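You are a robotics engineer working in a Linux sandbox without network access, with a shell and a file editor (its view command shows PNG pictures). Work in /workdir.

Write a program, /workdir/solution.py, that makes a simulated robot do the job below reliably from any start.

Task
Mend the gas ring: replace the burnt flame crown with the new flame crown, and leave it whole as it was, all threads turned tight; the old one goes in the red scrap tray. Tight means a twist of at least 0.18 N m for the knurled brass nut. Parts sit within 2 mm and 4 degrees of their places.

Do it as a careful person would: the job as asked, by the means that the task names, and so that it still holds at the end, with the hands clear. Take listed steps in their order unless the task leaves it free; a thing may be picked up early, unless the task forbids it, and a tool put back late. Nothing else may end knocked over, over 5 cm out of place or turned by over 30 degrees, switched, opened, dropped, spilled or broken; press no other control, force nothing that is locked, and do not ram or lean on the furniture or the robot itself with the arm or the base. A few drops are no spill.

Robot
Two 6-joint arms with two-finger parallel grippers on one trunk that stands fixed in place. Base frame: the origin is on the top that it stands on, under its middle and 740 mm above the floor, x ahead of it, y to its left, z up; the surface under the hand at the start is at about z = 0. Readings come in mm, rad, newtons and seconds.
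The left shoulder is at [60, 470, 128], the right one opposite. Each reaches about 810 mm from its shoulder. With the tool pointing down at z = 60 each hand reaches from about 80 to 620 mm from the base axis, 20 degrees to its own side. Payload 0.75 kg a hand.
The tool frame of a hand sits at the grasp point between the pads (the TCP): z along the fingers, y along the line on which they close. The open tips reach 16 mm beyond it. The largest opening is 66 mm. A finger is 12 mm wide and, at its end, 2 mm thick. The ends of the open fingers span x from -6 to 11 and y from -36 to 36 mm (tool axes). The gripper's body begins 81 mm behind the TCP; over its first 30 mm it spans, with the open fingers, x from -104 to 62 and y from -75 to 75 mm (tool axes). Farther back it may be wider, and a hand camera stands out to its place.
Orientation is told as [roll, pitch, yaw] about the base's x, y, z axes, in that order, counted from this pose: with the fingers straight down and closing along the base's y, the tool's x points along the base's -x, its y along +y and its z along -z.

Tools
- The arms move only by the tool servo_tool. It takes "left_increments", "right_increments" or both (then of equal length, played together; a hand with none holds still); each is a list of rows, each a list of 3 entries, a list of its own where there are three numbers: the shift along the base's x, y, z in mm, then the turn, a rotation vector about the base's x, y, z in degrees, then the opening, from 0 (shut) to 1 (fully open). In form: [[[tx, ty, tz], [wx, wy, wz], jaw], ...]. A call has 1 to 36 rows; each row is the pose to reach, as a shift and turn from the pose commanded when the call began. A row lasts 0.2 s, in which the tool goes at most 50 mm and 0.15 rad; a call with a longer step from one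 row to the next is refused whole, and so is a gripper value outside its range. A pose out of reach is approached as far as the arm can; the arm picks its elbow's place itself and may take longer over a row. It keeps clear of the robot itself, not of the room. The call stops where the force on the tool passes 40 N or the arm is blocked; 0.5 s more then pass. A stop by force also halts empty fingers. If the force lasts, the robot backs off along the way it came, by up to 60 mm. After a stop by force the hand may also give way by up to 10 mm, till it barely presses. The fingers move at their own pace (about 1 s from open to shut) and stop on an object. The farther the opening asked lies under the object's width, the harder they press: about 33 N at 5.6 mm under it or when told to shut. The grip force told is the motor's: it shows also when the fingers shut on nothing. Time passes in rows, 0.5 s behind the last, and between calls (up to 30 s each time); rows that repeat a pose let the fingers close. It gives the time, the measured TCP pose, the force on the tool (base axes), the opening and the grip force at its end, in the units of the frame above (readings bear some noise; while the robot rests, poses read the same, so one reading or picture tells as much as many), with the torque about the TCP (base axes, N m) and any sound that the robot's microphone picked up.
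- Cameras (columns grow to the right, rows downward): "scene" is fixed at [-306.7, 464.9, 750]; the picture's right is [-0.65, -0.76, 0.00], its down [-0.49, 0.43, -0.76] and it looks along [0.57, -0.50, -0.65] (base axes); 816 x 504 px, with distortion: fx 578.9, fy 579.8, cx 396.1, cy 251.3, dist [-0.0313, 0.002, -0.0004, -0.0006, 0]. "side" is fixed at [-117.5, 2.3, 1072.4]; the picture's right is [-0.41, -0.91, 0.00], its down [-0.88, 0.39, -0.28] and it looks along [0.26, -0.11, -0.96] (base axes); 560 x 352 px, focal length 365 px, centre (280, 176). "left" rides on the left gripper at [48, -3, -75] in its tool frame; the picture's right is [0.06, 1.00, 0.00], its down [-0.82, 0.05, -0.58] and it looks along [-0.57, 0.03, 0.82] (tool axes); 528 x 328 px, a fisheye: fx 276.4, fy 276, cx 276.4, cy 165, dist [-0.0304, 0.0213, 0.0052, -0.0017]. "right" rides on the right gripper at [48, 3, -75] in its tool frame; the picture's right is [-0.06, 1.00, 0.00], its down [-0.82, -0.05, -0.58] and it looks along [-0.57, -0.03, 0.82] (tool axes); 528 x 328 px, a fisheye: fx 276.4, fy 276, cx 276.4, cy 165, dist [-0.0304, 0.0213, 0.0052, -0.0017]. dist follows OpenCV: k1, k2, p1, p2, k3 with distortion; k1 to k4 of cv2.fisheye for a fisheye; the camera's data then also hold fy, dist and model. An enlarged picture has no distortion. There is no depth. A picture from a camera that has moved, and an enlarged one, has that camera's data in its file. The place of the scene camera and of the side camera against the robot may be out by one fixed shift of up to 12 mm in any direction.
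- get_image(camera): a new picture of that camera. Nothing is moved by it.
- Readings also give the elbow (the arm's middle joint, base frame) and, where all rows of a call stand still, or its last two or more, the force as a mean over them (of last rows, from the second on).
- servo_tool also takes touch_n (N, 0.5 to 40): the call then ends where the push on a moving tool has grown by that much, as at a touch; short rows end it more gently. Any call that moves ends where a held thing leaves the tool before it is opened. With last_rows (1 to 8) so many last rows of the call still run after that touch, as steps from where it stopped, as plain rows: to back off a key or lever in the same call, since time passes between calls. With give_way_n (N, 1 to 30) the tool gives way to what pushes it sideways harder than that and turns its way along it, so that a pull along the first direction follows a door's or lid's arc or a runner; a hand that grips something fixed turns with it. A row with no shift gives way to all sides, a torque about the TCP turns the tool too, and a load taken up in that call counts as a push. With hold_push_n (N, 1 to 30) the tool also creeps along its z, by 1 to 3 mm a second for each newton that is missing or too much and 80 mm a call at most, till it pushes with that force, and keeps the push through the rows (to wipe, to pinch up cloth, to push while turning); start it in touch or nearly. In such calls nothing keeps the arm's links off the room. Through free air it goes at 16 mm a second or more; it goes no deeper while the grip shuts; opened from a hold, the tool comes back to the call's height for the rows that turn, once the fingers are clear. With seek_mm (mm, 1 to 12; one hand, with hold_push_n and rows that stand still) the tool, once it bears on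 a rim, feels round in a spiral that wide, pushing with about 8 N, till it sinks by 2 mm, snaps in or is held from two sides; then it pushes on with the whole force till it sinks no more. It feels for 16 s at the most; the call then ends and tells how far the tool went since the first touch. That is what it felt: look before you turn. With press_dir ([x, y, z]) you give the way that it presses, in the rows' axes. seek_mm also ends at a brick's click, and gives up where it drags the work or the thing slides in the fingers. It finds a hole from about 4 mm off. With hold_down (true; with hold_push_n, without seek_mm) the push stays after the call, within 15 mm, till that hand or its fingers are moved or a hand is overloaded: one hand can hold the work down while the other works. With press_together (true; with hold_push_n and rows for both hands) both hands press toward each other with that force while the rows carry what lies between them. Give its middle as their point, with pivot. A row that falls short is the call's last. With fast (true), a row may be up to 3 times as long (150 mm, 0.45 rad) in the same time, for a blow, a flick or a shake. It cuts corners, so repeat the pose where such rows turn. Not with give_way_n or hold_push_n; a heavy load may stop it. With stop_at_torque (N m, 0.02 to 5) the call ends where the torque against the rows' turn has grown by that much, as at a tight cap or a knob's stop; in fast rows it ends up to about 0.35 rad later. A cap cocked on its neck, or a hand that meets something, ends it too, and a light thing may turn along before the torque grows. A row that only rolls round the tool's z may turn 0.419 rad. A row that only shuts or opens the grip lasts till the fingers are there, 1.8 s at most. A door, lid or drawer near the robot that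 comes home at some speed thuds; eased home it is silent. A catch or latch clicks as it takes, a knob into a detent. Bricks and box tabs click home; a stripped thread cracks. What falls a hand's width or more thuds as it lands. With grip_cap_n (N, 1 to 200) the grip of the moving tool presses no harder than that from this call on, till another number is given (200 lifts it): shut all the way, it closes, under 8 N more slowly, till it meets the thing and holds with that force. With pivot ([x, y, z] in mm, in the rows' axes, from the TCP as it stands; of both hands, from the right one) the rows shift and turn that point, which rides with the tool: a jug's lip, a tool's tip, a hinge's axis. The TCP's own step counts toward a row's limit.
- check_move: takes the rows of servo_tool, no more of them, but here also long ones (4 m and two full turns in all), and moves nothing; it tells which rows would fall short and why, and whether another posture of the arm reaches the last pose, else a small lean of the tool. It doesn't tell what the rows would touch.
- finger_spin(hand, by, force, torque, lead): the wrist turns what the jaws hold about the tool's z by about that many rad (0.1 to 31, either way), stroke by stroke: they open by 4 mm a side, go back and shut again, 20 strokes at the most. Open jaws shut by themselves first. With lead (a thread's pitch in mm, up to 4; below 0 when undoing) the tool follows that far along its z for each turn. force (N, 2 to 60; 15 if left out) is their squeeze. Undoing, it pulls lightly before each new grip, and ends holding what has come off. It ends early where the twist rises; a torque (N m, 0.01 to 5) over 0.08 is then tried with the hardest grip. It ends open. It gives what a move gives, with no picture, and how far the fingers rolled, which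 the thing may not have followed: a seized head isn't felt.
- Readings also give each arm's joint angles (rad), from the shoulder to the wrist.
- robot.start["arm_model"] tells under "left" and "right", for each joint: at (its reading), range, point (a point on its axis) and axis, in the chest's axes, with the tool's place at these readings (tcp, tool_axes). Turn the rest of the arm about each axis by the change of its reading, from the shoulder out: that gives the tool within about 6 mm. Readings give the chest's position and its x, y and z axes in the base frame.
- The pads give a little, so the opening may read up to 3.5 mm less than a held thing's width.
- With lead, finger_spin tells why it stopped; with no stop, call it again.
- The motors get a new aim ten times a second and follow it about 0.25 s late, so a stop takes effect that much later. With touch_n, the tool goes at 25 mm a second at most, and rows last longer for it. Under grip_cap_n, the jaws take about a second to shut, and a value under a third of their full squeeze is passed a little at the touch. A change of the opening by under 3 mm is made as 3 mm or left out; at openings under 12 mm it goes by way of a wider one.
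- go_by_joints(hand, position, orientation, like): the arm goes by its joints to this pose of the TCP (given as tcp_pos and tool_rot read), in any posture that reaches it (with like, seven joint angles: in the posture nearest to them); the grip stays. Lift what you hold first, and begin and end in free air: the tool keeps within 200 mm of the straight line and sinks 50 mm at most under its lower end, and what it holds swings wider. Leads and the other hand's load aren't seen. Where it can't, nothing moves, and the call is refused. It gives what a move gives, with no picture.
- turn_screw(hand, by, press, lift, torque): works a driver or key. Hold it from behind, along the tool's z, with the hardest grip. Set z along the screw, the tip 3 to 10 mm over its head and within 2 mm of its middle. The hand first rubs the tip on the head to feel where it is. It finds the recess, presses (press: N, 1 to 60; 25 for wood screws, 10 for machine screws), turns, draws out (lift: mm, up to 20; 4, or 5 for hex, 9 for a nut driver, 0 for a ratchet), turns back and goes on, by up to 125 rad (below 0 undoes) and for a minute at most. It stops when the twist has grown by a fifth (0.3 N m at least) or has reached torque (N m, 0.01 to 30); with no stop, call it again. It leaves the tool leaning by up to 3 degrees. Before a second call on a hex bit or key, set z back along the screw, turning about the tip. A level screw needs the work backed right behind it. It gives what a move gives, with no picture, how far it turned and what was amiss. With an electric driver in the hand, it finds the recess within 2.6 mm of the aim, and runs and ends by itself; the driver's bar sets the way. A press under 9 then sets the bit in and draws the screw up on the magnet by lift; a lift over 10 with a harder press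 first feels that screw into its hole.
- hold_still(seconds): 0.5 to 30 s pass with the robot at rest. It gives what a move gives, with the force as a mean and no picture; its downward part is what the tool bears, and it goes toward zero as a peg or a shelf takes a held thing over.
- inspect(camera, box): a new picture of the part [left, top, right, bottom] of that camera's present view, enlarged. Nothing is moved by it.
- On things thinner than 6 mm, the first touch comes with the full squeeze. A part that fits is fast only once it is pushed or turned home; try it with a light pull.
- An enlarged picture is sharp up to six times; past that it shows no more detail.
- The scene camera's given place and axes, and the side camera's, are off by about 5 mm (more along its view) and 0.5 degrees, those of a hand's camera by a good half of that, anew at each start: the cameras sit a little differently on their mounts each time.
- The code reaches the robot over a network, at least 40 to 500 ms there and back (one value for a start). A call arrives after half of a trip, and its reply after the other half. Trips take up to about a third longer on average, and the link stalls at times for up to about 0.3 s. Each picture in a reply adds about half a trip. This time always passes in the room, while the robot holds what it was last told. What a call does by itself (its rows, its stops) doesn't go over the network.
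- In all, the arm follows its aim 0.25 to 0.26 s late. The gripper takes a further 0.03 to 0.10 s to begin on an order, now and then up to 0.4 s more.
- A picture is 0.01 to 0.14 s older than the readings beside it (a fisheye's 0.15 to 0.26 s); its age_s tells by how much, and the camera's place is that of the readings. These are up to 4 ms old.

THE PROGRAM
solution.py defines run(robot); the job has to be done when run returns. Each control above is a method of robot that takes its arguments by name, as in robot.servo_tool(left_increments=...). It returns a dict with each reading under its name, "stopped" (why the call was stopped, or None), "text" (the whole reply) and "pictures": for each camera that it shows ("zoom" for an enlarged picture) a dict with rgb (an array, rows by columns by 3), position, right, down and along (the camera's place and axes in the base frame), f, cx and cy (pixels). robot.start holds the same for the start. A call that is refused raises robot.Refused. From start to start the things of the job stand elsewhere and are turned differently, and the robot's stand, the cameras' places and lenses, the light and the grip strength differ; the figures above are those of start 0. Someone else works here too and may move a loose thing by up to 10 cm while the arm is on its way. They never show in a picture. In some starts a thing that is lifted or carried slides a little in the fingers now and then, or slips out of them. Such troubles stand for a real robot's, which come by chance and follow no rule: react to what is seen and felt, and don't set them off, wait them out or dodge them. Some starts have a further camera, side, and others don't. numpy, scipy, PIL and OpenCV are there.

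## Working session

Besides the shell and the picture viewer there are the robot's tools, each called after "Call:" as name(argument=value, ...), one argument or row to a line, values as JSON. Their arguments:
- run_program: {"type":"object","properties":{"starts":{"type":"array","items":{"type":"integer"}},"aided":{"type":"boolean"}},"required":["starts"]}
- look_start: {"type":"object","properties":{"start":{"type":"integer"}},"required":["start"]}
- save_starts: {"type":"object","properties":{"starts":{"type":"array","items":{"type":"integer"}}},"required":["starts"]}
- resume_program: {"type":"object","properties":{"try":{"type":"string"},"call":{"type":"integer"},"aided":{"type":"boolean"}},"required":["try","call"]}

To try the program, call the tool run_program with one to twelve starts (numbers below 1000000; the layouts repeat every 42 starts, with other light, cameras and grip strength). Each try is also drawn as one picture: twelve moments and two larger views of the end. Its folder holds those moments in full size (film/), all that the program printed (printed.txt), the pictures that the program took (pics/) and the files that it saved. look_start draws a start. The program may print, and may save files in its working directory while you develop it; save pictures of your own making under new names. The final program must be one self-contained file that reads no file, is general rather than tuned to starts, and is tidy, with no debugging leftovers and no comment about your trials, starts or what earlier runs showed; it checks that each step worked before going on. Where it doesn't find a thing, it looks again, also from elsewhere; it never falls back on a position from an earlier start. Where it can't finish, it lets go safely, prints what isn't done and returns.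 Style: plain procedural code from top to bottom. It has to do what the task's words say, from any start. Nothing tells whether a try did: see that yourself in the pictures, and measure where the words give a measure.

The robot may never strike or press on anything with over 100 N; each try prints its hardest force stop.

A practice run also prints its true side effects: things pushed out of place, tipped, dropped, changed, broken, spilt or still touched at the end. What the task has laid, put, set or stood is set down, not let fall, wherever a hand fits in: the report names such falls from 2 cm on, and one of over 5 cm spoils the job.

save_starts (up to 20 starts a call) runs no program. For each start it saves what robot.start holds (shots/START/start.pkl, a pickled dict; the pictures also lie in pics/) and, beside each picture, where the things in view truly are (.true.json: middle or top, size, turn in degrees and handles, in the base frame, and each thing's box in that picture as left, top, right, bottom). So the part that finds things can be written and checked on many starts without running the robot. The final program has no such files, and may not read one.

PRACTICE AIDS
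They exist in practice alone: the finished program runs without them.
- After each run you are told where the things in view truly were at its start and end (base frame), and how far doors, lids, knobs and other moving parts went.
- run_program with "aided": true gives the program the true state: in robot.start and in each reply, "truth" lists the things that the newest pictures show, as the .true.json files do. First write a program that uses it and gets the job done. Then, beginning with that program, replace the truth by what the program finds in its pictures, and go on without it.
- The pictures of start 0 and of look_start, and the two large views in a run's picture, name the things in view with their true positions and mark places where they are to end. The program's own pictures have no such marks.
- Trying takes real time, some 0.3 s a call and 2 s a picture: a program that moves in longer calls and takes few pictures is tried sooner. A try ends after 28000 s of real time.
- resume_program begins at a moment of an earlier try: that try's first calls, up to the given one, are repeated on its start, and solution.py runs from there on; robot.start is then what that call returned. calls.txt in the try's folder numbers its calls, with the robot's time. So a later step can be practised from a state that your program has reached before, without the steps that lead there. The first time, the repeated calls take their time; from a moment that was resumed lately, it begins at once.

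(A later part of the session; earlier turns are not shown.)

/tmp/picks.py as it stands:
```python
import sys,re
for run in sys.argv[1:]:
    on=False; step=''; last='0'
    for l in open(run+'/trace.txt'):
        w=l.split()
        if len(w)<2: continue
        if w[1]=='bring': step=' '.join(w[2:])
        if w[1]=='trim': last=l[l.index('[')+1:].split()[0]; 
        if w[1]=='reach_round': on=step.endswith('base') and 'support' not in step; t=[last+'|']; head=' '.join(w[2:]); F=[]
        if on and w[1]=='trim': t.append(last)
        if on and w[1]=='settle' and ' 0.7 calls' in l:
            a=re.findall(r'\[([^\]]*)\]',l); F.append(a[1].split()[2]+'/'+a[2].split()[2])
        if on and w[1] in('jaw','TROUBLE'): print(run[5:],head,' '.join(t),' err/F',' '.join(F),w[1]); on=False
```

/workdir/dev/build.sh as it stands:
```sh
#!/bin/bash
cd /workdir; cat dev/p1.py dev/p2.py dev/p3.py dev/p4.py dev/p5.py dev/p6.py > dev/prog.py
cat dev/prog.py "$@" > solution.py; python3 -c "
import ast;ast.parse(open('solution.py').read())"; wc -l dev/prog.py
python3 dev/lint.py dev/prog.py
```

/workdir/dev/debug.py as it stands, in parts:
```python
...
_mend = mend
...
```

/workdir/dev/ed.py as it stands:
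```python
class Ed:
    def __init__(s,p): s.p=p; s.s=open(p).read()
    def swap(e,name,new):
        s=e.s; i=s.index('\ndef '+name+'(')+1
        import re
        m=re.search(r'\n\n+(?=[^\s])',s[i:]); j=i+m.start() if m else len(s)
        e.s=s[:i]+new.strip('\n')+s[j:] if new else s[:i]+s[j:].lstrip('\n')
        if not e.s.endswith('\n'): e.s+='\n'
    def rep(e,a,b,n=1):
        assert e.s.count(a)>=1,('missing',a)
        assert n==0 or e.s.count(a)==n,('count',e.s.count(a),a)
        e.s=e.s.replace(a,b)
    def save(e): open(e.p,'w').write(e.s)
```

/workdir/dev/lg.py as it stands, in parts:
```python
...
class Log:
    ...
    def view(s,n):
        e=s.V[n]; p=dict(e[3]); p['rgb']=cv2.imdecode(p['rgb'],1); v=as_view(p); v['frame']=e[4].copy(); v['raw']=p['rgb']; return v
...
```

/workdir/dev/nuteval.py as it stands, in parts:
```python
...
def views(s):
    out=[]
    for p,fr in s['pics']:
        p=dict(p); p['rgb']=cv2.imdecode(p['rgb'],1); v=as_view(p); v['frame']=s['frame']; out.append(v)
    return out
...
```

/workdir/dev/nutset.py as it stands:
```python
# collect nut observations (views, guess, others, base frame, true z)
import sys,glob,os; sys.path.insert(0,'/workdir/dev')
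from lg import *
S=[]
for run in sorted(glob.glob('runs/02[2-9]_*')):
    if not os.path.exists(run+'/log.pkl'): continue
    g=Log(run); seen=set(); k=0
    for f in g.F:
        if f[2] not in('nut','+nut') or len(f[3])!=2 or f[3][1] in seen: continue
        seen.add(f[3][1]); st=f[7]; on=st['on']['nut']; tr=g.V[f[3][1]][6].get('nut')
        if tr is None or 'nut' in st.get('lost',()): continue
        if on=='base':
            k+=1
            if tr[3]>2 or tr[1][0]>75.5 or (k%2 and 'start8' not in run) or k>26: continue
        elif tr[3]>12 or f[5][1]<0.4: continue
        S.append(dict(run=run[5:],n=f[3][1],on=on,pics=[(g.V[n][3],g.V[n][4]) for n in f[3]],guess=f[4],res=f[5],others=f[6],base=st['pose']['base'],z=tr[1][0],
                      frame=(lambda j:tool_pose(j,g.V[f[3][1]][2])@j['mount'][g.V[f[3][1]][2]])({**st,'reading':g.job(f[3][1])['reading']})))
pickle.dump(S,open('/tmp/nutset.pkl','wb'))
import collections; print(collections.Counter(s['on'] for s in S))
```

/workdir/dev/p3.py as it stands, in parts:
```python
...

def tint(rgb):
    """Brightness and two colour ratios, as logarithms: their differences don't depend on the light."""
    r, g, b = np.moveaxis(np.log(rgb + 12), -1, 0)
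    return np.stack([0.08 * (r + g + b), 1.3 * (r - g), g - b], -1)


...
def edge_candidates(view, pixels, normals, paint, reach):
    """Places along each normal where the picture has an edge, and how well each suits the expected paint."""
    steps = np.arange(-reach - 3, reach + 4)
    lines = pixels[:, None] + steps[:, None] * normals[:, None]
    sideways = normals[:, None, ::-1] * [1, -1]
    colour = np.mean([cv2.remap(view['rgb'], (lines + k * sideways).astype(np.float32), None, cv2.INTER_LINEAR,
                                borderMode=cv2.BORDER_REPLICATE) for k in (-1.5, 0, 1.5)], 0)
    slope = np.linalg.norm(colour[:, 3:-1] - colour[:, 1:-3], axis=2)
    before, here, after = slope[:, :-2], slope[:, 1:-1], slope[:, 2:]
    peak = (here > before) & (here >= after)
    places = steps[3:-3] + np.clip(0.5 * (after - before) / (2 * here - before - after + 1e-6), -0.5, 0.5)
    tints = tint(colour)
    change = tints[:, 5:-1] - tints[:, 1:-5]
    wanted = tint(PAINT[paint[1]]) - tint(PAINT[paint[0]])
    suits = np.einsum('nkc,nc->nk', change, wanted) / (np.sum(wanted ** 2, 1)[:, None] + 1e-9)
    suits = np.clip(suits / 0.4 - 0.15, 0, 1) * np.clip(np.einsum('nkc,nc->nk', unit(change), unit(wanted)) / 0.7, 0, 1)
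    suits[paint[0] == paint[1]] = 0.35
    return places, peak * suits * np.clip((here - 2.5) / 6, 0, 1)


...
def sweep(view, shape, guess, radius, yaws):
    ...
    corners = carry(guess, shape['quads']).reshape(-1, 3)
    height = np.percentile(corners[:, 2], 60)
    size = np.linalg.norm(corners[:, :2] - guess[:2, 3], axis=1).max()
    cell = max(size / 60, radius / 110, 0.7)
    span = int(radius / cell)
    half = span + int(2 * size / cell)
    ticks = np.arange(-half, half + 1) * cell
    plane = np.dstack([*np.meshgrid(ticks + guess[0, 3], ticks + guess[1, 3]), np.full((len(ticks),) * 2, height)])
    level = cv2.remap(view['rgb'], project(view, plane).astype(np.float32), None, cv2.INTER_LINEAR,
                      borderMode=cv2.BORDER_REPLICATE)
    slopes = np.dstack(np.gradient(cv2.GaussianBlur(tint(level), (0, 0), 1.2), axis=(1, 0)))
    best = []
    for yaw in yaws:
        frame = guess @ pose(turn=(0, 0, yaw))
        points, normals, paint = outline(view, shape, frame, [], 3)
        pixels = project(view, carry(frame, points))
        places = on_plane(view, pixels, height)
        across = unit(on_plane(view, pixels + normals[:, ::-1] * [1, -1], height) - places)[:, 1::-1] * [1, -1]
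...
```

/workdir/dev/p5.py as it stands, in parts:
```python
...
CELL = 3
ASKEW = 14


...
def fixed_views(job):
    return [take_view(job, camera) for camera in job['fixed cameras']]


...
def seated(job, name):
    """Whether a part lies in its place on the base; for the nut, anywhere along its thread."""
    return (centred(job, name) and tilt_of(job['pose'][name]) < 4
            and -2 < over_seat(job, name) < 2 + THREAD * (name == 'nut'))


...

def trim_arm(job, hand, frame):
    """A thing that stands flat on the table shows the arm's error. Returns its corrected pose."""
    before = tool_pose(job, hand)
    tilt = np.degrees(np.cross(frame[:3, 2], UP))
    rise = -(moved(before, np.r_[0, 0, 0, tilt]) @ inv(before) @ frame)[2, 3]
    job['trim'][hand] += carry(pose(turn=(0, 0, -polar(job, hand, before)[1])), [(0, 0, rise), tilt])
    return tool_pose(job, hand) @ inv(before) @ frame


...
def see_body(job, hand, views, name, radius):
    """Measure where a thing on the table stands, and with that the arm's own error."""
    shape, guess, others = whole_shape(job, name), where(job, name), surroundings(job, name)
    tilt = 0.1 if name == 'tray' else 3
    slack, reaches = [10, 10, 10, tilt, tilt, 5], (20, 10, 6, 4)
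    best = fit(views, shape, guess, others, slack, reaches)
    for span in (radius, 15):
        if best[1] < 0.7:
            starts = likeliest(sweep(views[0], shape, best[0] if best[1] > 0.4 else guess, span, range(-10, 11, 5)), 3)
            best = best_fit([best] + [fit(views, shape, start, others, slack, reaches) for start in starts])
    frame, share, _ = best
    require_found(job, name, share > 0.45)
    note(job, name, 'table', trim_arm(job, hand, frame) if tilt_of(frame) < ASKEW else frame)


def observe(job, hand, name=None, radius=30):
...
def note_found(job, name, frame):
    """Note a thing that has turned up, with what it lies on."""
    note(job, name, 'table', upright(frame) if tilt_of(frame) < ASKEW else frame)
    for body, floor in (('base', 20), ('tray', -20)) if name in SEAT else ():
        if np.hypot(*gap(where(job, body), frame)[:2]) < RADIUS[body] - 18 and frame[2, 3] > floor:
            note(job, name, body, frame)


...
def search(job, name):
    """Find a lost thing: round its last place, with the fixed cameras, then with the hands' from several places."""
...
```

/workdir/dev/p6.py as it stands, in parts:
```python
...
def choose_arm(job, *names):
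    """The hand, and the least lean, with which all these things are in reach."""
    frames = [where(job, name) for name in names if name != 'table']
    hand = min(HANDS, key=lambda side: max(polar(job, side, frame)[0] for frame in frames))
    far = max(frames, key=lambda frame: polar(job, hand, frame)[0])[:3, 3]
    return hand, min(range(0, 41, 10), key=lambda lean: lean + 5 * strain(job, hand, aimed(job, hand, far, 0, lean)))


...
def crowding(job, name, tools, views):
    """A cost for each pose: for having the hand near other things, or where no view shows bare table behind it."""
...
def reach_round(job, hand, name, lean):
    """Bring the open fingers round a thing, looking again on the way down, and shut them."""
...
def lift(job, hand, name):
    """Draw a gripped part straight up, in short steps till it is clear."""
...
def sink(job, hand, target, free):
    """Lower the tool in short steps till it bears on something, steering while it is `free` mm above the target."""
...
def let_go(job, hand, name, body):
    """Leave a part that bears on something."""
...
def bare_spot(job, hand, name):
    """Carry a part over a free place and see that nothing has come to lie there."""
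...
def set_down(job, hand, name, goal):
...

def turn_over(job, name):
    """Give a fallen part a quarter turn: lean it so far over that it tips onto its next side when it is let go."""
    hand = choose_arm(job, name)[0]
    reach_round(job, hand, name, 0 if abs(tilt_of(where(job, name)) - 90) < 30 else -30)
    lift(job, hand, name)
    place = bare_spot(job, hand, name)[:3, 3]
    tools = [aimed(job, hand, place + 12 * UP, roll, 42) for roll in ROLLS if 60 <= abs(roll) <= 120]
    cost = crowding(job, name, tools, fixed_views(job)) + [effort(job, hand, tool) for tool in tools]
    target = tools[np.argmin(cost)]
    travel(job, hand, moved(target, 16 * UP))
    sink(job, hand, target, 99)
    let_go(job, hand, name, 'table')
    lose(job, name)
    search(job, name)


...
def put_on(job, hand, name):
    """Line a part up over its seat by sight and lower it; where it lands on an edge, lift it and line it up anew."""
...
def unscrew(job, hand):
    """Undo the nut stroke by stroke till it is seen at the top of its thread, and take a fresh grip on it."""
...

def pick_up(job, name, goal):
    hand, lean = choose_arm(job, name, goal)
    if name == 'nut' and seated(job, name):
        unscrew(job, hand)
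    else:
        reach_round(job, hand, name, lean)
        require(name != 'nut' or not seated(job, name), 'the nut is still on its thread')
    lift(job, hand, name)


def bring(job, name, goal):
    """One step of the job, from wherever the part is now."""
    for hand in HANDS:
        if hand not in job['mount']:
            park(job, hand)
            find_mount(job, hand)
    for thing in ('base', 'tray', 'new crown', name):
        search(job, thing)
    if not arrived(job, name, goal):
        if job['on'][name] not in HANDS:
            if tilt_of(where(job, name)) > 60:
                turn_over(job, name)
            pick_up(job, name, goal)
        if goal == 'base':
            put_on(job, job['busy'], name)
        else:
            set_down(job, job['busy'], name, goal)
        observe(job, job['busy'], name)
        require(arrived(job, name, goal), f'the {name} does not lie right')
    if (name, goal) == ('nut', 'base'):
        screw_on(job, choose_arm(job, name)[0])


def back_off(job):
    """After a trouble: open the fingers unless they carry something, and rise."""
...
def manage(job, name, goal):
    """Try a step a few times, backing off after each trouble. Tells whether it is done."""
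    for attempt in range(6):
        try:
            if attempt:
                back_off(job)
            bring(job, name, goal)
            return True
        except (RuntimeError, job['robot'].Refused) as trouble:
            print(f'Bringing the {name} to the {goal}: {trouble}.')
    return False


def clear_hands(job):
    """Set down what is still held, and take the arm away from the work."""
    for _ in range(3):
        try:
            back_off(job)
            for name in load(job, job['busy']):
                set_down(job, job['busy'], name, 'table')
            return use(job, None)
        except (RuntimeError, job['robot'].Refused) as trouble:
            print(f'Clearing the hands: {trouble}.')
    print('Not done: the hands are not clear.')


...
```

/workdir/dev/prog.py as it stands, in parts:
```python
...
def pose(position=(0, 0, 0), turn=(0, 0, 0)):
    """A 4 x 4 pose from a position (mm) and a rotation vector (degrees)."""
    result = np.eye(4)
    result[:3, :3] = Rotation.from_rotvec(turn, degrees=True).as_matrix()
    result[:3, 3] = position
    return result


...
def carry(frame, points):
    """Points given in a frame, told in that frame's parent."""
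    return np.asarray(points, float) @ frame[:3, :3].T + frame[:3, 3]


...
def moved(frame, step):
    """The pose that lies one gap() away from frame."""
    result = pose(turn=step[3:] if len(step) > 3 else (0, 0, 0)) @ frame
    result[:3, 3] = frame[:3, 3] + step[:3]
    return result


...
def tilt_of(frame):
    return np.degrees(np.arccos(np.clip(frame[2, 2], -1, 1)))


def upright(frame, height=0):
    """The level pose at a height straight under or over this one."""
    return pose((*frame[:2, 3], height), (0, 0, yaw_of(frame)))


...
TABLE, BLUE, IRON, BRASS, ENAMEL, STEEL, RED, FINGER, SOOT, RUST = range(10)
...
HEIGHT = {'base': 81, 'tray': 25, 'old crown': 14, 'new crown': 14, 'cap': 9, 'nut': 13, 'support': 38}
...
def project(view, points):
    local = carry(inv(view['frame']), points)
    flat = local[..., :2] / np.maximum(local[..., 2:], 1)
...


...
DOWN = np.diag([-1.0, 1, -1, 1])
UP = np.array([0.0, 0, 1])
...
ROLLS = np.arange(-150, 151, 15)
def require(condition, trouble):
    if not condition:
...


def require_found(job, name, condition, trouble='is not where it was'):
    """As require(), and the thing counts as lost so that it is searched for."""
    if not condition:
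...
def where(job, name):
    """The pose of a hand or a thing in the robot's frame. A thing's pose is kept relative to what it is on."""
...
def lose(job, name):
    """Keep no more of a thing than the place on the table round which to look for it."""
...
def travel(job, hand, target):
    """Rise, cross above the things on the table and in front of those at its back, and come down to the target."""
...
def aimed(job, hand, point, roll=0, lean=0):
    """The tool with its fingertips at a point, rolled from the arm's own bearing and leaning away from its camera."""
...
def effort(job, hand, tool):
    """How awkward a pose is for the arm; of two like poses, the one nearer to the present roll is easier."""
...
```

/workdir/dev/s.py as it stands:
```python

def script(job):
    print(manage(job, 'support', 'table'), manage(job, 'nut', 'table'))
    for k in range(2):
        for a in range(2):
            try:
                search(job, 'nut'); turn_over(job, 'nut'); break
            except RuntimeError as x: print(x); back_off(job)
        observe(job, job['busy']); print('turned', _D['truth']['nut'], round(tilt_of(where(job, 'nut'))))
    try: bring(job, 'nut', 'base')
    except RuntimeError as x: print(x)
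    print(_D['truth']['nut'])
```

View /tmp/m.png

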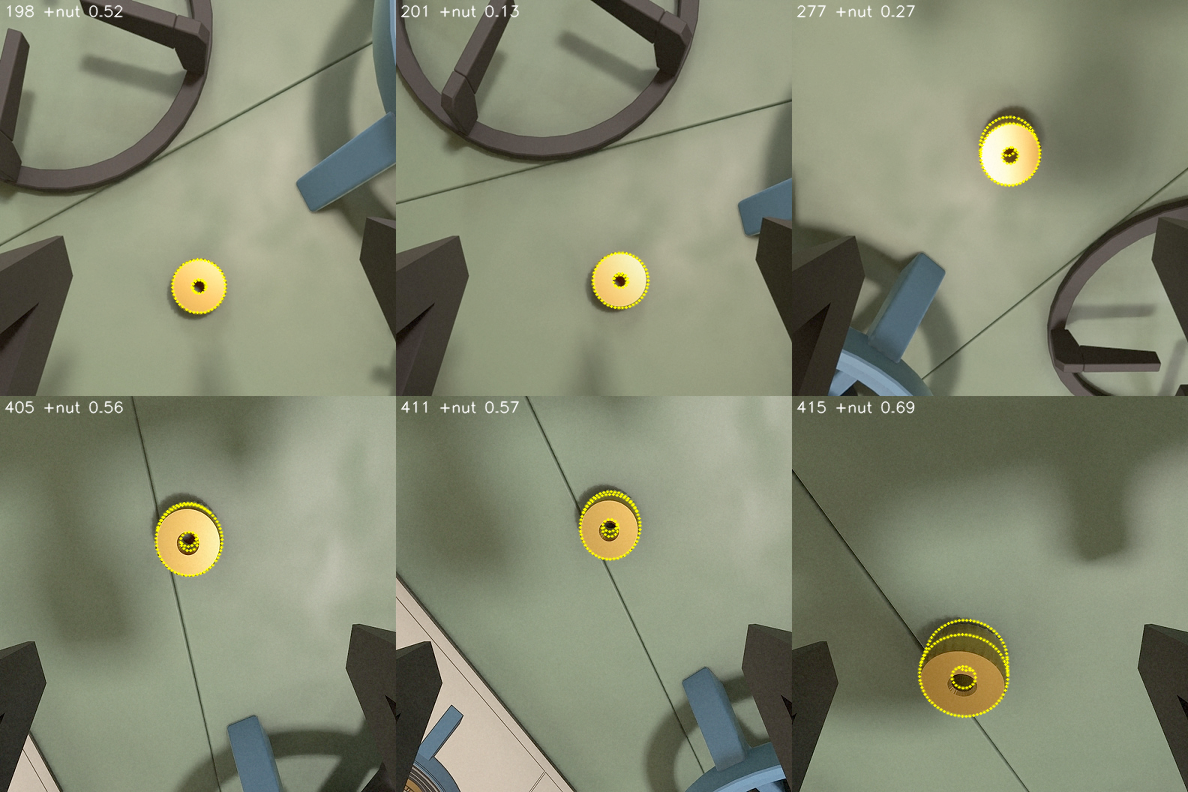

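```bash
cd /workdir; cat > /tmp/tilts.py <<'EOF'
import sys,re,itertools
for run in sys.argv[1:]:
    rows=[];hand='';body=''
    for l in open(run+'/trace.txt'):
        w=l.split()
        if len(w)<3: continue
        if w[1]=='observe': hand=w[2][0]
        if w[1]=='fit' and w[2][0]=='+': body=w[2][1:4]
        if w[1]=='trim': rows.append((hand+':'+body,[float(x) for x in re.findall(r'\[([^\]]*)\]',l)[0].split()]))
    out=[]
    for k,g in itertools.groupby(rows,key=lambda r:r[0]):
        g=[r[1] for r in g]
        if 'bas' in k: g=[g[0],g[-1]]
        if 'tra' not in k: out.append(k+' '+' '.join('%.0f,%.0f'%(r[1],r[2]) for r in g))
    print(run[5:],' | '.join(out).replace('-0','0'))
EOF
python3 /tmp/tilts.py runs/022_start19 runs/023_*
```

```text
022_start19 r:bas -2,0 -2,1 | r:sup -1,1 | r:bas -1,1 -2,1 | r:nut -1,2 | r:bas -2,0 -2,0 | r:cap -1,0 | r:bas -2,0 -2,0 | l:new 0,2 -1,2 -1,2 | l:bas -1,2 0,2 | r:cap -2,0 -1,0 -2,-2 | r:bas -2,1 -1,0 | r:nut -3,2 -2,1 -1,1 | r:bas -1,1 -1,1 | r:sup -1,0 -1,1 -1,1 | r:bas -1,1 -1,1 | r:sup -1,1 -1,1 -1,1 | r:bas -1,1 -1,1
023_start1 r:bas -8,1 -7,2 | r:sup -6,2 | r:bas -8,1 -8,2 | r:nut -7,3 | r:bas -8,2 -7,2 | r:cap -6,-2 | r:bas -7,2 -7,2 | r:new -7,2 -7,2 -7,2 -7,2 | r:bas -8,1 -7,2 | r:cap -7,2 -7,2 -7,-2 -5,1 | r:bas -8,1 -7,1 | r:nut -8,4 -6,4 -6,1 -6,1 | r:bas -8,1 -7,2 | r:sup -7,2 -7,2 -7,2 -6,2 | r:bas -7,1 -7,1
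023_start14 l:bas 0,2 0,2 | l:sup 0,2 | l:bas 0,2 1,2 | l:nut 1,3 | l:bas 1,2 0,2 | l:cap 0,1 | r:bas 1,-1 1,-1 | l:new 0,2 0,2 0,2 0,2 | l:bas 0,2 0,2 | l:cap 0,2 0,1 0,1 0,1 | l:bas 0,2 0,2 | l:nut 1,4 2,4 1,3 0,2 | l:bas 0,2 0,2 | l:sup 0,2 0,2 0,2 0,2 | l:bas 0,2 0,2
023_start20 l:bas -8,-2 -8,-1 | l:sup -7,-1 | l:bas -8,-1 -8,-1 | l:nut -8,1 | l:bas -8,-1 -8,-1 | l:cap -7,-1 | r:bas 0,-1 0,-1 | l:new -8,0 -8,0 -7,-1 -6,-1 | l:bas -8,-1 -8,-1 | l:cap -8,-1 -8,0 -7,-1 -6,-1 | l:bas -8,-1 -8,-1 | l:nut -7,2 -8,2 -8,1 -6,-1 | l:bas -8,-1 -8,-1 | l:sup -8,-1 -8,-1 -7,-1 -6,-1 | l:bas -8,-1 -7,0
023_start26 l:bas -4,-1 -4,-1 | l:sup -4,-1 | l:bas -4,-1 -3,-1 | l:nut -3,1 | l:bas -4,-1 -4,-1 | l:cap -4,-1 | r:bas 4,1 4,1 | l:new -4,0 -4,0 -4,0 -4,0 -4,0 -4,-1 -4,-1 | l:bas -4,-1 -4,-1 | l:cap -4,-1 -4,-1 -4,-1 -3,-1 | l:bas -4,-1 -4,-1 | l:nut -5,-2 -5,-3 -5,-5 -4,-6 -5,-5
```

```bash
cd /workdir; export OPENBLAS_NUM_THREADS=1; python3 - <<'EOF'
import sys; sys.path.insert(0,'dev')
from ed import *
e=Ed('dev/p5.py')
e.rep("ASKEW = 14\n","")
e.rep("def trim_arm(",'''def askew(name, frame):
    """Whether a thing on the table is seen tilted by more than the errors of arm and picture explain."""
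    return tilt_of(frame) > (45 if name == 'nut' else 14)


def trim_arm(''')
e.rep("tilt = 0.1 if name == 'tray' else 3","tilt = 0.2 if name in ('tray', 'cap', 'nut') else 3")
e.rep("trim_arm(job, hand, frame) if tilt_of(frame) < ASKEW else frame","frame if askew(name, frame) else trim_arm(job, hand, frame)")
e.rep("upright(frame) if tilt_of(frame) < ASKEW else frame","frame if askew(name, frame) else upright(frame)")
e.save()
e=Ed('dev/p3.py')
e.rep("""    suits[paint[0] == paint[1]] = 0.35
""","""    glare, shiny = np.int8(colour[..., 0] > 235), np.int8(paint == BRASS)
    suits[(glare[:, 5:-1] - glare[:, 1:-5]) * (shiny[1] - shiny[0])[:, None] > 0] = 1
    suits[paint[0] == paint[1]] = 0.35
""")
e.save()
EOF
dev/build.sh dev/debug.py dev/s.py; sed -i "s/runs\/02\[2-9\]_\*')/runs\/02[2-9]_*')+glob.glob('runs\/03*')/" dev/nutset.py
(python3 dev/nuteval.py A | head -3) & python3 dev/tobs.py runs/030_start8 nut; wait
for r in 022_start19 023_start1 023_start14 023_start20 026_start26; do echo $r; awk '/ put_on /{p=$4; if(p=="new")p="new crown"; t=""} p&&index($0,"TRUE " p){x=$NF; if(x!=l)t=t " " x; l=x} / sink  /&&p{print "  " p t; p=""}' runs/$r/trace.txt | tr -d ')'; done
```

```text
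1173 dev/prog.py
unused: ['run'] long lines: []
nut table       body nut       21 wide 1 0.61/118(8:191) 0.72/55(8:213) 0.74/897(8:160) med 0.79
nut table       part nut       12 wide 0 0.61/143(8:148) 0.61/146(8:142) 0.62/144(8:154) med 0.69
nut table       held nut       1 wide 0 0.66/89(8:176) med 0.66
nut base        body nut       2 wide 1 0.70/84(8:277) 0.73/56(8:271) med 0.73
A base z- -1.2 -0.9 0.4 1.5 2.1 | z+ -1.2 -0.9 0.4 1.7 2.3 | q 0.36 0.47 0.62 0.71 0.83 | tilt 0.2 0.4 1.2 10.1 11.6 | zf -0.5 -0.1 0.5 5.3 5.9 | xy 0.0 0.1 0.4 0.8 1.5
A table q 0.60 0.64 0.78 0.97 0.99 | z -3.1 -2.4 0.0 4.7 7.6 | tilt 0.1 0.8 2.3 3.7 4.7
A held q 0.51 0.57 0.63 0.70 0.88 | dz -2.3 -1.6 0.0 1.6 2.6 | dxy 0.0 0.0 0.3 1.2 1.6 | dtilt 0.1 0.1 0.5 2.1 2.4
022_start19
  new crown 11 9 8 7 2 0 2 1 2 1 2 1 0 1 0 1
  cap 0 1 0 1 0 1 2 1 0 1 0 1 0 1 0
  nut 1 0 3 2 3 2 3 2 3 2 1 0 1
  support 10 6 1 0 1 0 1 0 1 0
023_start1
  new crown 1 0 1 0 1 0 1 0 1 0 1 0
  cap 2 0 1 0 1 0 1 0
  nut 5 2 1 2 1 0 1 0 1 0 1 0
  support 1 0 1 0 1 0 1 0
023_start14
  new crown 0 1 0 1 0
  cap 1 0 1 0 1 0 1 0 1 0
  nut 1 0 1 0 1 0 1 0
  support 2 0 1 0 1 0 1 0 1 0 1 0 1 0 1 0
023_start20
  new crown 2 1 0 1 0 1 0
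  cap 3 0 1 0 1 0 1
  nut 2 3 2 1 2 1 2 1
  support 5 0 1 0 1 0 1 0
026_start26
  nut 2 1 2 3 2
```

Call:
run_program(
  starts=[8,0],
  aided=true,
)

```text
start 8: the program ran to its end; ended at 701 s after 618 calls; force stops 0; side effects: gr nut is still touched; picture: runs/031_start8/film.png
truly, at the start (base frame, mm): cast iron gas ring middle [218.0, -65.0, 41.0], turned -44.0 degrees; new flame crown middle [324.0, 211.0, 7.0], turned 53.0 degrees; enamel burner cap middle [189.0, -37.0, 65.0], turned -44.0 degrees; pan support middle [189.0, -37.0, 75.0], turned -44.0 degrees; knurled brass nut middle [189.0, -37.0, 76.0], turned -44.0 degrees; burnt flame crown middle [189.0, -37.0, 53.0], turned -44.0 degrees; scrap top [292.0, -403.0, 4.0], turned -85.0 degrees; leaflet middle [569.0, -122.0, 133.0], turned -99.0 degrees; red scrap tray middle [292.0, -403.0, 13.0], turned -85.0 degrees
truly, at the end (base frame, mm): cast iron gas ring middle [217.0, -66.0, 41.0], turned -44.0 degrees; new flame crown middle [324.0, 211.0, 7.0], turned 53.0 degrees; enamel burner cap middle [188.0, -39.0, 65.0], turned -44.0 degrees; pan support middle [65.0, -218.0, 19.0], turned -44.0 degrees; knurled brass nut middle [188.0, -39.0, 80.0], turned 80.0 degrees; burnt flame crown middle [188.0, -39.0, 53.0], turned -44.0 degrees; scrap top [292.0, -403.0, 4.0], turned -85.0 degrees; short mould end middle [360.0, 582.0, 35.0], turned 0.0 degrees; draining block middle [360.0, 610.0, 10.0], turned -90.0 degrees; short mould end middle [360.0, 638.0, 35.0], turned 0.0 degrees; leaflet middle [569.0, -122.0, 133.0], turned -99.0 degrees; red scrap tray middle [292.0, -403.0, 13.0], turned -85.0 degrees
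True True
the nut slipped out of the fingers
turned ([205.0, -217.0], [-3.0, 29.0], -133.0, 90) 86
turned ([204.0, -207.0], [-2.0, 30.0], 144.0, 132) 0
the nut does not go into its seat
([188.0, -39.0], [73.0, 86.0], 80.0, 179)
calls 618 cpu 27

start 0: the program ran to its end; ended at 654 s after 579 calls; force stops 0; side effects: gr nut is still touched; picture: runs/031_start0/film.png
truly, at the start (base frame, mm): cast iron gas ring middle [268.0, -57.0, 41.0], turned -117.0 degrees; new flame crown middle [196.0, 329.0, 7.0], turned 173.0 degrees; enamel burner cap middle [287.0, -21.0, 65.0], turned -117.0 degrees; pan support middle [287.0, -21.0, 75.0], turned -117.0 degrees; knurled brass nut middle [287.0, -21.0, 76.0], turned -117.0 degrees; burnt flame crown middle [287.0, -21.0, 53.0], turned -117.0 degrees; scrap top [304.0, -487.0, 4.0], turned -72.0 degrees; leaflet middle [534.0, -191.0, 133.0], turned -88.0 degrees; red scrap tray middle [304.0, -487.0, 13.0], turned -72.0 degrees
truly, at the end (base frame, mm): cast iron gas ring middle [268.0, -59.0, 41.0], turned -117.0 degrees; new flame crown middle [196.0, 329.0, 7.0], turned 173.0 degrees; enamel burner cap middle [286.0, -23.0, 65.0], turned -115.0 degrees; pan support middle [88.0, -138.0, 19.0], turned -116.0 degrees; knurled brass nut middle [286.0, -24.0, 79.0], turned 156.0 degrees; burnt flame crown middle [286.0, -23.0, 53.0], turned -115.0 degrees; scrap top [304.0, -487.0, 4.0], turned -72.0 degrees; short mould end middle [360.0, 482.0, 35.0], turned 0.0 degrees; leaflet middle [534.0, -191.0, 133.0], turned -88.0 degrees; short mould end middle [360.0, 538.0, 35.0], turned 0.0 degrees; draining block middle [360.0, 510.0, 10.0], turned -90.0 degrees
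True True
turned ([327.0, -222.0], [-3.0, 30.0], -168.0, 90) 84
turned ([326.0, -222.0], [0.0, 13.0], 177.0, 180) 0
the nut does not go into its seat
([286.0, -24.0], [72.0, 85.0], 156.0, 180)
calls 579 cpu 33
```

```bash
cd /workdir; export OPENBLAS_NUM_THREADS=1; cat > dev/flip.py <<'EOF'
import sys,glob,os; sys.path.insert(0,'/workdir/dev')
from lg import *
FL={'029_start0':390,'030_start0':390}
out={}
for run in sorted(glob.glob('runs/02[2-9]_*')+glob.glob('runs/03*')):
    if not os.path.exists(run+'/log.pkl'): continue
    g=Log(run); best={}
    for f in g.F:
        if f[2] in('nut','+nut') and len(f[3])==2 and f[7]['on']['nut']=='table' and f[5][1]>best.get(f[3][1],(0,0.45))[1]: best[f[3][1]]=f[5]
    T=[e[1] for e in g.L if e[0]=='enter' and e[2]=='spot_near']
    for n,(frame,q,_) in best.items():
        tr=g.V[n][6].get('nut')
        if tilt_of(frame)>45 or tr is None or tr[3]==90: continue
        v=g.view(n); a=np.arange(24)*np.pi/12
        c=np.array([np.c_[r*np.cos(a),r*np.sin(a),np.full(24,13)] for r in (3.8,5.3)])
        s=cv2.remap(v['rgb'],project(v,carry(frame,c)).astype(np.float32),None,cv2.INTER_LINEAR)[...,0]
        out.setdefault((tr[3]>100,v['frame'][2,3]<150),[]).append(round(float(np.median(s[0]/s[1])),2))
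for k,v in out.items(): print('flipped %d close %d'%k,len(v),sorted(v) if k[0] else sorted(v)[:14])
EOF
python3 dev/flip.py
```

```text
flipped 0 close 1 42 [0.98, 0.98, 0.98, 0.98, 0.98, 0.98, 0.98, 0.98, 0.98, 0.98, 0.98, 0.98, 0.99, 0.99]
flipped 0 close 0 40 [0.93, 0.93, 0.93, 0.94, 0.94, 0.94, 0.94, 0.94, 0.94, 0.94, 0.95, 0.95, 0.95, 0.95]
flipped 1 close 0 14 [0.33, 0.33, 0.39, 0.39, 0.4, 0.42, 0.42, 0.42, 0.43, 0.43, 0.43, 0.44, 0.47, 0.53]
flipped 1 close 1 5 [0.32, 0.35, 0.42, 0.55, 0.97]
```

```bash
cd /workdir; export OPENBLAS_NUM_THREADS=1; python3 - <<'EOF'
import sys; sys.path.insert(0,'dev')
from ed import *
e=Ed('dev/p5.py')
e.rep("def trim_arm(",'''def countersunk(view, frame):
    """Whether the nut has its underside up, where the dark bore is wider."""
    angle = np.radians(np.arange(0, 360, 15))
    circles = [np.c_[r * np.cos(angle), r * np.sin(angle), np.full(24, HEIGHT['nut'])] for r in (3.8, 5.3)]
    inner, outer = sample(view['rgb'], project(view, carry(frame, circles)))[..., 0]
    return np.mean(inner < 0.72 * outer) > 0.5


def trim_arm(''')
e.rep("""    require_found(job, name, share > 0.45)
""","""    require_found(job, name, share > 0.45)
    if name == 'nut' and not askew(name, frame) and countersunk(views[1], frame):
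        frame = frame @ pose(HEIGHT[name] * UP) @ DOWN
""")
e.save()
e=Ed('dev/p3.py')
e.rep("def tint(",'''def sample(picture, pixels):
    return cv2.remap(picture, np.float32(pixels), None, cv2.INTER_LINEAR, borderMode=cv2.BORDER_REPLICATE)


def tint(''')
e.rep("""np.mean([cv2.remap(view['rgb'], (lines + k * sideways).astype(np.float32), None, cv2.INTER_LINEAR,
                                borderMode=cv2.BORDER_REPLICATE) for k in (-1.5, 0, 1.5)], 0)""","np.mean([sample(view['rgb'], lines + k * sideways) for k in (-1.5, 0, 1.5)], 0)")
e.rep("""cv2.remap(view['rgb'], project(view, plane).astype(np.float32), None, cv2.INTER_LINEAR,
                      borderMode=cv2.BORDER_REPLICATE)""","sample(view['rgb'], project(view, plane))")
e.save()
e=Ed('dev/p6.py')
e.swap('turn_over','''
def tip_over(job, hand, name):
    """Set a part down leaning so far that it tips onto its next side. A sideways lean keeps the wrist bent."""
    place = bare_spot(job, hand, name)[:3, 3]
    tools = [aimed(job, hand, place + 12 * UP, roll, 42) for roll in ROLLS if 60 <= abs(roll) <= 120]
    cost = crowding(job, name, tools, fixed_views(job)) + [effort(job, hand, tool) for tool in tools]
    target = tools[np.argmin(cost)]
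    travel(job, hand, moved(target, 16 * UP))
    sink(job, hand, target, 99)
    let_go(job, hand, name, 'table')
    lose(job, name)
    search(job, name)
''')
e.swap('pick_up','''
def pick_up(job, name, goal):
    """Take a part from wherever it lies; one that is overturned, so that it can be tipped over afterwards."""
    hand, lean = choose_arm(job, name, goal)
    tilt = tilt_of(where(job, name))
    if name == 'nut' and seated(job, name):
        unscrew(job, hand)
    else:
        reach_round(job, hand, name, lean if tilt < 60 else 0 if tilt < 120 else -30)
        require(name != 'nut' or not seated(job, name), 'the nut is still on its thread')
    lift(job, hand, name)


def put_away(job, name, goal):
    hand = job['on'][name]
    if tilt_of(DOWN @ job['pose'][name]) > 60:
        tip_over(job, hand, name)
    elif goal == 'base':
        put_on(job, hand, name)
    else:
        set_down(job, hand, name, goal)
''')
e.rep("""            if tilt_of(where(job, name)) > 60:
                turn_over(job, name)
            pick_up(job, name, goal)
        if goal == 'base':
            put_on(job, job['busy'], name)
        else:
            set_down(job, job['busy'], name, goal)
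""","""            pick_up(job, name, goal)
        put_away(job, name, goal)
""")
e.rep("set_down(job, job['busy'], name, 'table')","put_away(job, name, 'table')")
e.rep("for attempt in range(6):","for attempt in range(8):")
e.save()
e=Ed('dev/debug.py'); e.rep('turn_over','tip_over'); e.save()
EOF
cat > dev/s.py <<'EOF'

def script(job):
    print(manage(job, 'support', 'table'), manage(job, 'nut', 'table'))
    for a in range(3):
        try:
            search(job, 'nut'); hand = choose_arm(job, 'nut')[0]
            reach_round(job, hand, 'nut', -30); lift(job, hand, 'nut'); tip_over(job, hand, 'nut'); break
        except RuntimeError as x: print(x); back_off(job)
    print('turned', round(tilt_of(where(job, 'nut'))))
    _mend(job)
EOF
dev/build.sh dev/debug.py dev/s.py
```

```text
1189 dev/prog.py
unused: ['run'] long lines: []
```

Call:
run_program(
  starts=[2,15],
  aided=true,
)

```text
start 2: the program ran to its end; ended at 1729 s after 1499 calls; force stops 0; side effects: none; picture: runs/032_start2/film.png
truly, at the start (base frame, mm): cast iron gas ring middle [261.0, -66.0, 41.0], turned -98.0 degrees; new flame crown middle [176.0, 185.0, 7.0], turned -41.0 degrees; enamel burner cap middle [267.0, -26.0, 65.0], turned -98.0 degrees; pan support middle [267.0, -26.0, 75.0], turned -98.0 degrees; knurled brass nut middle [267.0, -26.0, 76.0], turned -98.0 degrees; burnt flame crown middle [267.0, -26.0, 53.0], turned -98.0 degrees; scrap top [491.0, -404.0, 4.0], turned -62.0 degrees; leaflet middle [559.0, 15.0, 133.0], turned -82.0 degrees; red scrap tray middle [491.0, -404.0, 13.0], turned -62.0 degrees
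truly, at the end (base frame, mm): cast iron gas ring middle [258.0, -76.0, 41.0], turned -97.0 degrees; new flame crown middle [262.0, -36.0, 53.0], turned -36.0 degrees; enamel burner cap middle [262.0, -35.0, 64.0], turned -92.0 degrees; pan support middle [262.0, -36.0, 75.0], turned -97.0 degrees; knurled brass nut middle [262.0, -36.0, 75.0], turned 100.0 degrees; burnt flame crown middle [492.0, -405.0, 11.0], turned -152.0 degrees; scrap top [491.0, -404.0, 4.0], turned -62.0 degrees; short mould end middle [360.0, 582.0, 35.0], turned 0.0 degrees; red scrap tray middle [491.0, -404.0, 13.0], turned -62.0 degrees; draining block middle [360.0, 610.0, 10.0], turned -90.0 degrees; short mould end middle [360.0, 638.0, 35.0], turned 0.0 degrees
True True
turned 83
Bringing the new crown to the base: the hand met something.
Bringing the new crown to the base: the hand did not get to its place.
Bringing the cap to the base: the hand met something.
Bringing the cap to the base: the hand met something.
Bringing the cap to the base: the hand met something.
Bringing the cap to the base: the hand met something.
Bringing the nut to the base: the nut does not lie right.
Bringing the nut to the base: the hand met something.
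Bringing the nut to the base: the nut does not lie right.
Bringing the nut to the base: the nut does not lie right.
Bringing the nut to the base: the nut is not where it was.
The gas ring is mended.
calls 1499 cpu 75

start 15: the program ran to its end; ended at 1397 s after 1224 calls; force stops 0; side effects: none; picture: runs/032_start15/film.png
truly, at the start (base frame, mm): cast iron gas ring middle [258.0, -57.0, 41.0], turned -77.0 degrees; new flame crown middle [512.0, 239.0, 7.0], turned -96.0 degrees; enamel burner cap middle [249.0, -17.0, 65.0], turned -77.0 degrees; pan support middle [249.0, -17.0, 75.0], turned -77.0 degrees; knurled brass nut middle [249.0, -17.0, 76.0], turned -77.0 degrees; burnt flame crown middle [249.0, -17.0, 53.0], turned -77.0 degrees; scrap top [388.0, -354.0, 4.0], turned -93.0 degrees; red scrap tray middle [388.0, -354.0, 13.0], turned -93.0 degrees; leaflet middle [609.0, -62.0, 133.0], turned -88.0 degrees
truly, at the end (base frame, mm): cast iron gas ring middle [254.0, -67.0, 41.0], turned -76.0 degrees; new flame crown middle [245.0, -28.0, 53.0], turned -151.0 degrees; enamel burner cap middle [244.0, -29.0, 64.0], turned -39.0 degrees; pan support middle [245.0, -28.0, 75.0], turned -76.0 degrees; knurled brass nut middle [245.0, -28.0, 75.0], turned 112.0 degrees; burnt flame crown middle [385.0, -354.0, 11.0], turned -123.0 degrees; scrap top [388.0, -354.0, 4.0], turned -93.0 degrees; red scrap tray middle [388.0, -354.0, 13.0], turned -93.0 degrees; short mould end middle [360.0, 582.0, 35.0], turned 0.0 degrees; draining block middle [360.0, 610.0, 10.0], turned -90.0 degrees; short mould end middle [360.0, 638.0, 35.0], turned 0.0 degrees
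True True
turned 89
Bringing the cap to the base: the hand met something.
Bringing the nut to the base: the nut does not lie right.
Bringing the nut to the base: the nut is not where it was.
Bringing the nut to the base: the nut does not lie right.
Bringing the nut to the base: the nut does not lie right.
The gas ring is mended.
calls 1224 cpu 52
```

```bash
cd /workdir; for r in 032_start2 032_start15; do echo == $r; grep -v -E "  fit |TRUE|choose_roll  " runs/$r/trace.txt | grep -B6 -E "TROUBLE the hand" | cut -c1-140 | grep -v observe; done; python3 /tmp/picks.py runs/032_*
```

```text
== 032_start2
 447       trim [-0.61 -1.36  2.23]
 448    settle [172.2 176.4  32.4] 1 calls 1 left [-0.39  0.23 -0.56  0.07  0.24  0.1 ] F [ 1.  -0.9  1.6]
 456    settle [172.2 176.4  18.4] 0.7 calls 7 left [-0.49 -0.47  0.34 -0.2   0.14 -0.  ] F [-3.   0.6  4.3]
 458       trim [-0.65 -1.34  2.1 ]
 476   TROUBLE the hand met something
--
 518    settle [258.6 -43.6  85.9] 1.5 calls 2 left [ 0.34  0.43 -0.56 -0.05 -0.09 -0.2 ] F [-0.4 -0.2  0.7]
 520       trim [-0.53 -1.53  2.05]
 521    settle [258.4 -43.3  76.8] 0.8 calls 1 left [ 0.57 -0.05 -0.02  0.08  0.07 -0.34] F [ 0.5 -0.4 -0.2]
 523       trim [-0.46 -1.63  2.26]
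 547   TROUBLE the hand did not get to its place
--
 647       trim [-1.04 -2.88  0.15]
 648    settle [ 262.7 -269.5   31.5] 1 calls 1 left [-0.35  0.4   0.44  0.18  0.08 -0.53] F [0.8 0.5 2.1]
 662    settle [ 262.7 -269.5   17.5] 0.7 calls 13 left [ 0.25  0.8   0.84  0.1  -0.41  0.41] F [-2.3 -2.5 10.9]
 664       trim [-0.7  -2.65  0.09]
 668   TROUBLE the hand met something
--
 682       trim [-0.83 -2.65  0.09]
 684    settle [ 261.6 -268.2   43.5] 2 calls 2 left [ 0.32 -0.16 -0.57  0.11 -0.01  0.1 ] F [0.5 0.1 1.2]
 686       trim [-0.95 -2.6   0.06]
 691    settle [ 262.3 -269.7   31.5] 1 calls 5 left [ 0.31  0.62  0.35  0.28  0.55 -0.69] F [ 2.5  3.  -0.9]
 698   TROUBLE the hand met something
--
 712       trim [-1.06 -2.6   0.07]
 714    settle [ 261.7 -268.2   43.5] 2 calls 2 left [ 1.03 -0.27  0.26  0.18 -0.07  0.03] F [0.5 0.  2.2]
 716       trim [-0.93 -2.57  0.06]
 720    settle [ 262.5 -269.6   31.5] 1 calls 4 left [ 0.22  0.38  1.13  0.42  0.53 -0.82] F [ 3.   1.7 -1.4]
 727   TROUBLE the hand met something
--
 746       trim [-0.96 -2.52  0.05]
 748    settle [ 262.7 -269.9   31.5] 1 calls 2 left [ 0.24 -0.35 -0.64  0.07 -0.16 -0.18] F [-1.3  0.1  1.7]
 750    settle [ 262.7 -269.9   17.5] 0.7 calls 1 left [-0.16  0.45  0.16  0.19 -0.2   0.11] F [-0.1 -0.3  1.8]
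 752       trim [-0.96 -2.41 -0.01]
 757   TROUBLE the hand met something
--
 938    settle [ 343.2 -209.8   45. ] 2 calls 2 left [-0.5  -0.07 -1.94 -0.17  0.34 -0.1 ] F [ 0.2 -0.2  0.9]
 943    settle [ 343.8 -203.5   32.2] 1 calls 3 left [ 0.13 -0.66  1.03  0.19  0.04 -0.59] F [-2.7 -1.1  0.4]
 950    settle [ 343.8 -203.5   18.2] 0.7 calls 6 left [ 0.23 -0.16 -1.07  0.13  0.17 -0.28] F [1.6 3.2 3.1]
 960   TROUBLE the hand met something
== 032_start15
 526       trim [-0.26 -1.74 -0.5 ]
 529    settle [ 290.9 -263.7   31.5] 1 calls 3 left [-0.38  0.86  1.26  0.48  0.83 -0.63] F [ 0.2 -0.7  0.3]
 539    settle [ 290.9 -263.7   17.5] 0.7 calls 9 left [ 0.62  0.26  1.36  0.06 -0.06  0.58] F [-5.2 -1.6 12.5]
 541       trim [-0.25 -1.61 -0.45]
 543   TROUBLE the hand met something
032_start15 left new crown 0 0.33| 2.47 2.62 1.1 1.34  err/F 0.9/2.7 0.16/10.5 jaw
032_start15 right cap 0 3.43| 0.11 0.04 -0.26 -0.25  err/F 1.36/12.5 TROUBLE
032_start15 right cap 0 -0.25| 0.25 0.11 -0.08 -0.23  err/F 1.18/4.1 1.33/4.1 jaw
032_start15 right nut 0 0.2|  err/F -0.91/-0.8 -0.67/-0.8 jaw
032_start15 right nut -30 0.2|  err/F  TROUBLE
032_start15 right nut -30 0.2|  err/F 0.85/3.9 0.99/3.9 jaw
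032_start15 right nut 0 0.2|  err/F -0.61/1.7 -0.58/1.7 jaw
032_start15 right nut 0 0.17| 0.24 -0.14 -0.91 -0.5  err/F -0.69/-1.8 -1.1/-1.8 jaw
032_start2 left new crown 10 0.76| 0.07 -0.11 -0.61 -0.65  err/F 0.34/4.3 TROUBLE
032_start2 left new crown 10 -0.65| -0.07 0.16 -0.62 -0.63  err/F -0.05/1.8 0.47/4.1 jaw
032_start2 right cap 0 -1.37| -1.09 -0.84 -1.04 -0.7  err/F 0.84/10.9 TROUBLE
032_start2 right cap 0 -0.7| -1.03 -0.83 -0.95  err/F  TROUBLE
032_start2 right cap 0 -0.95| -0.87 -1.06 -0.93  err/F  TROUBLE
032_start2 right cap 0 -0.93| -0.66 -0.88 -0.96 -0.96  err/F 0.16/1.8 TROUBLE
032_start2 right cap 0 -0.96| -1. -0.94 -1.06 -0.56  err/F 1.26/-0.3 0.66/0.2 jaw
032_start2 right nut 0 -0.68|  err/F -0.05/-0.6 1.22/1.1 jaw
032_start2 right nut -30 -0.68|  err/F -1.07/3.1 TROUBLE
032_start2 right nut -30 -0.68|  err/F -1.05/2.5 -0.71/12.3 jaw
032_start2 right nut 0 -0.68|  err/F 0.1/1.2 0.97/1.8 jaw
032_start2 right nut 0 -1.04| -1.74 -1.51  err/F  TROUBLE
032_start2 right nut 0 -1.81| -1.48 -1.44 -1.73 -1.17  err/F -1.37/0.6 -0.23/0.4 jaw
```

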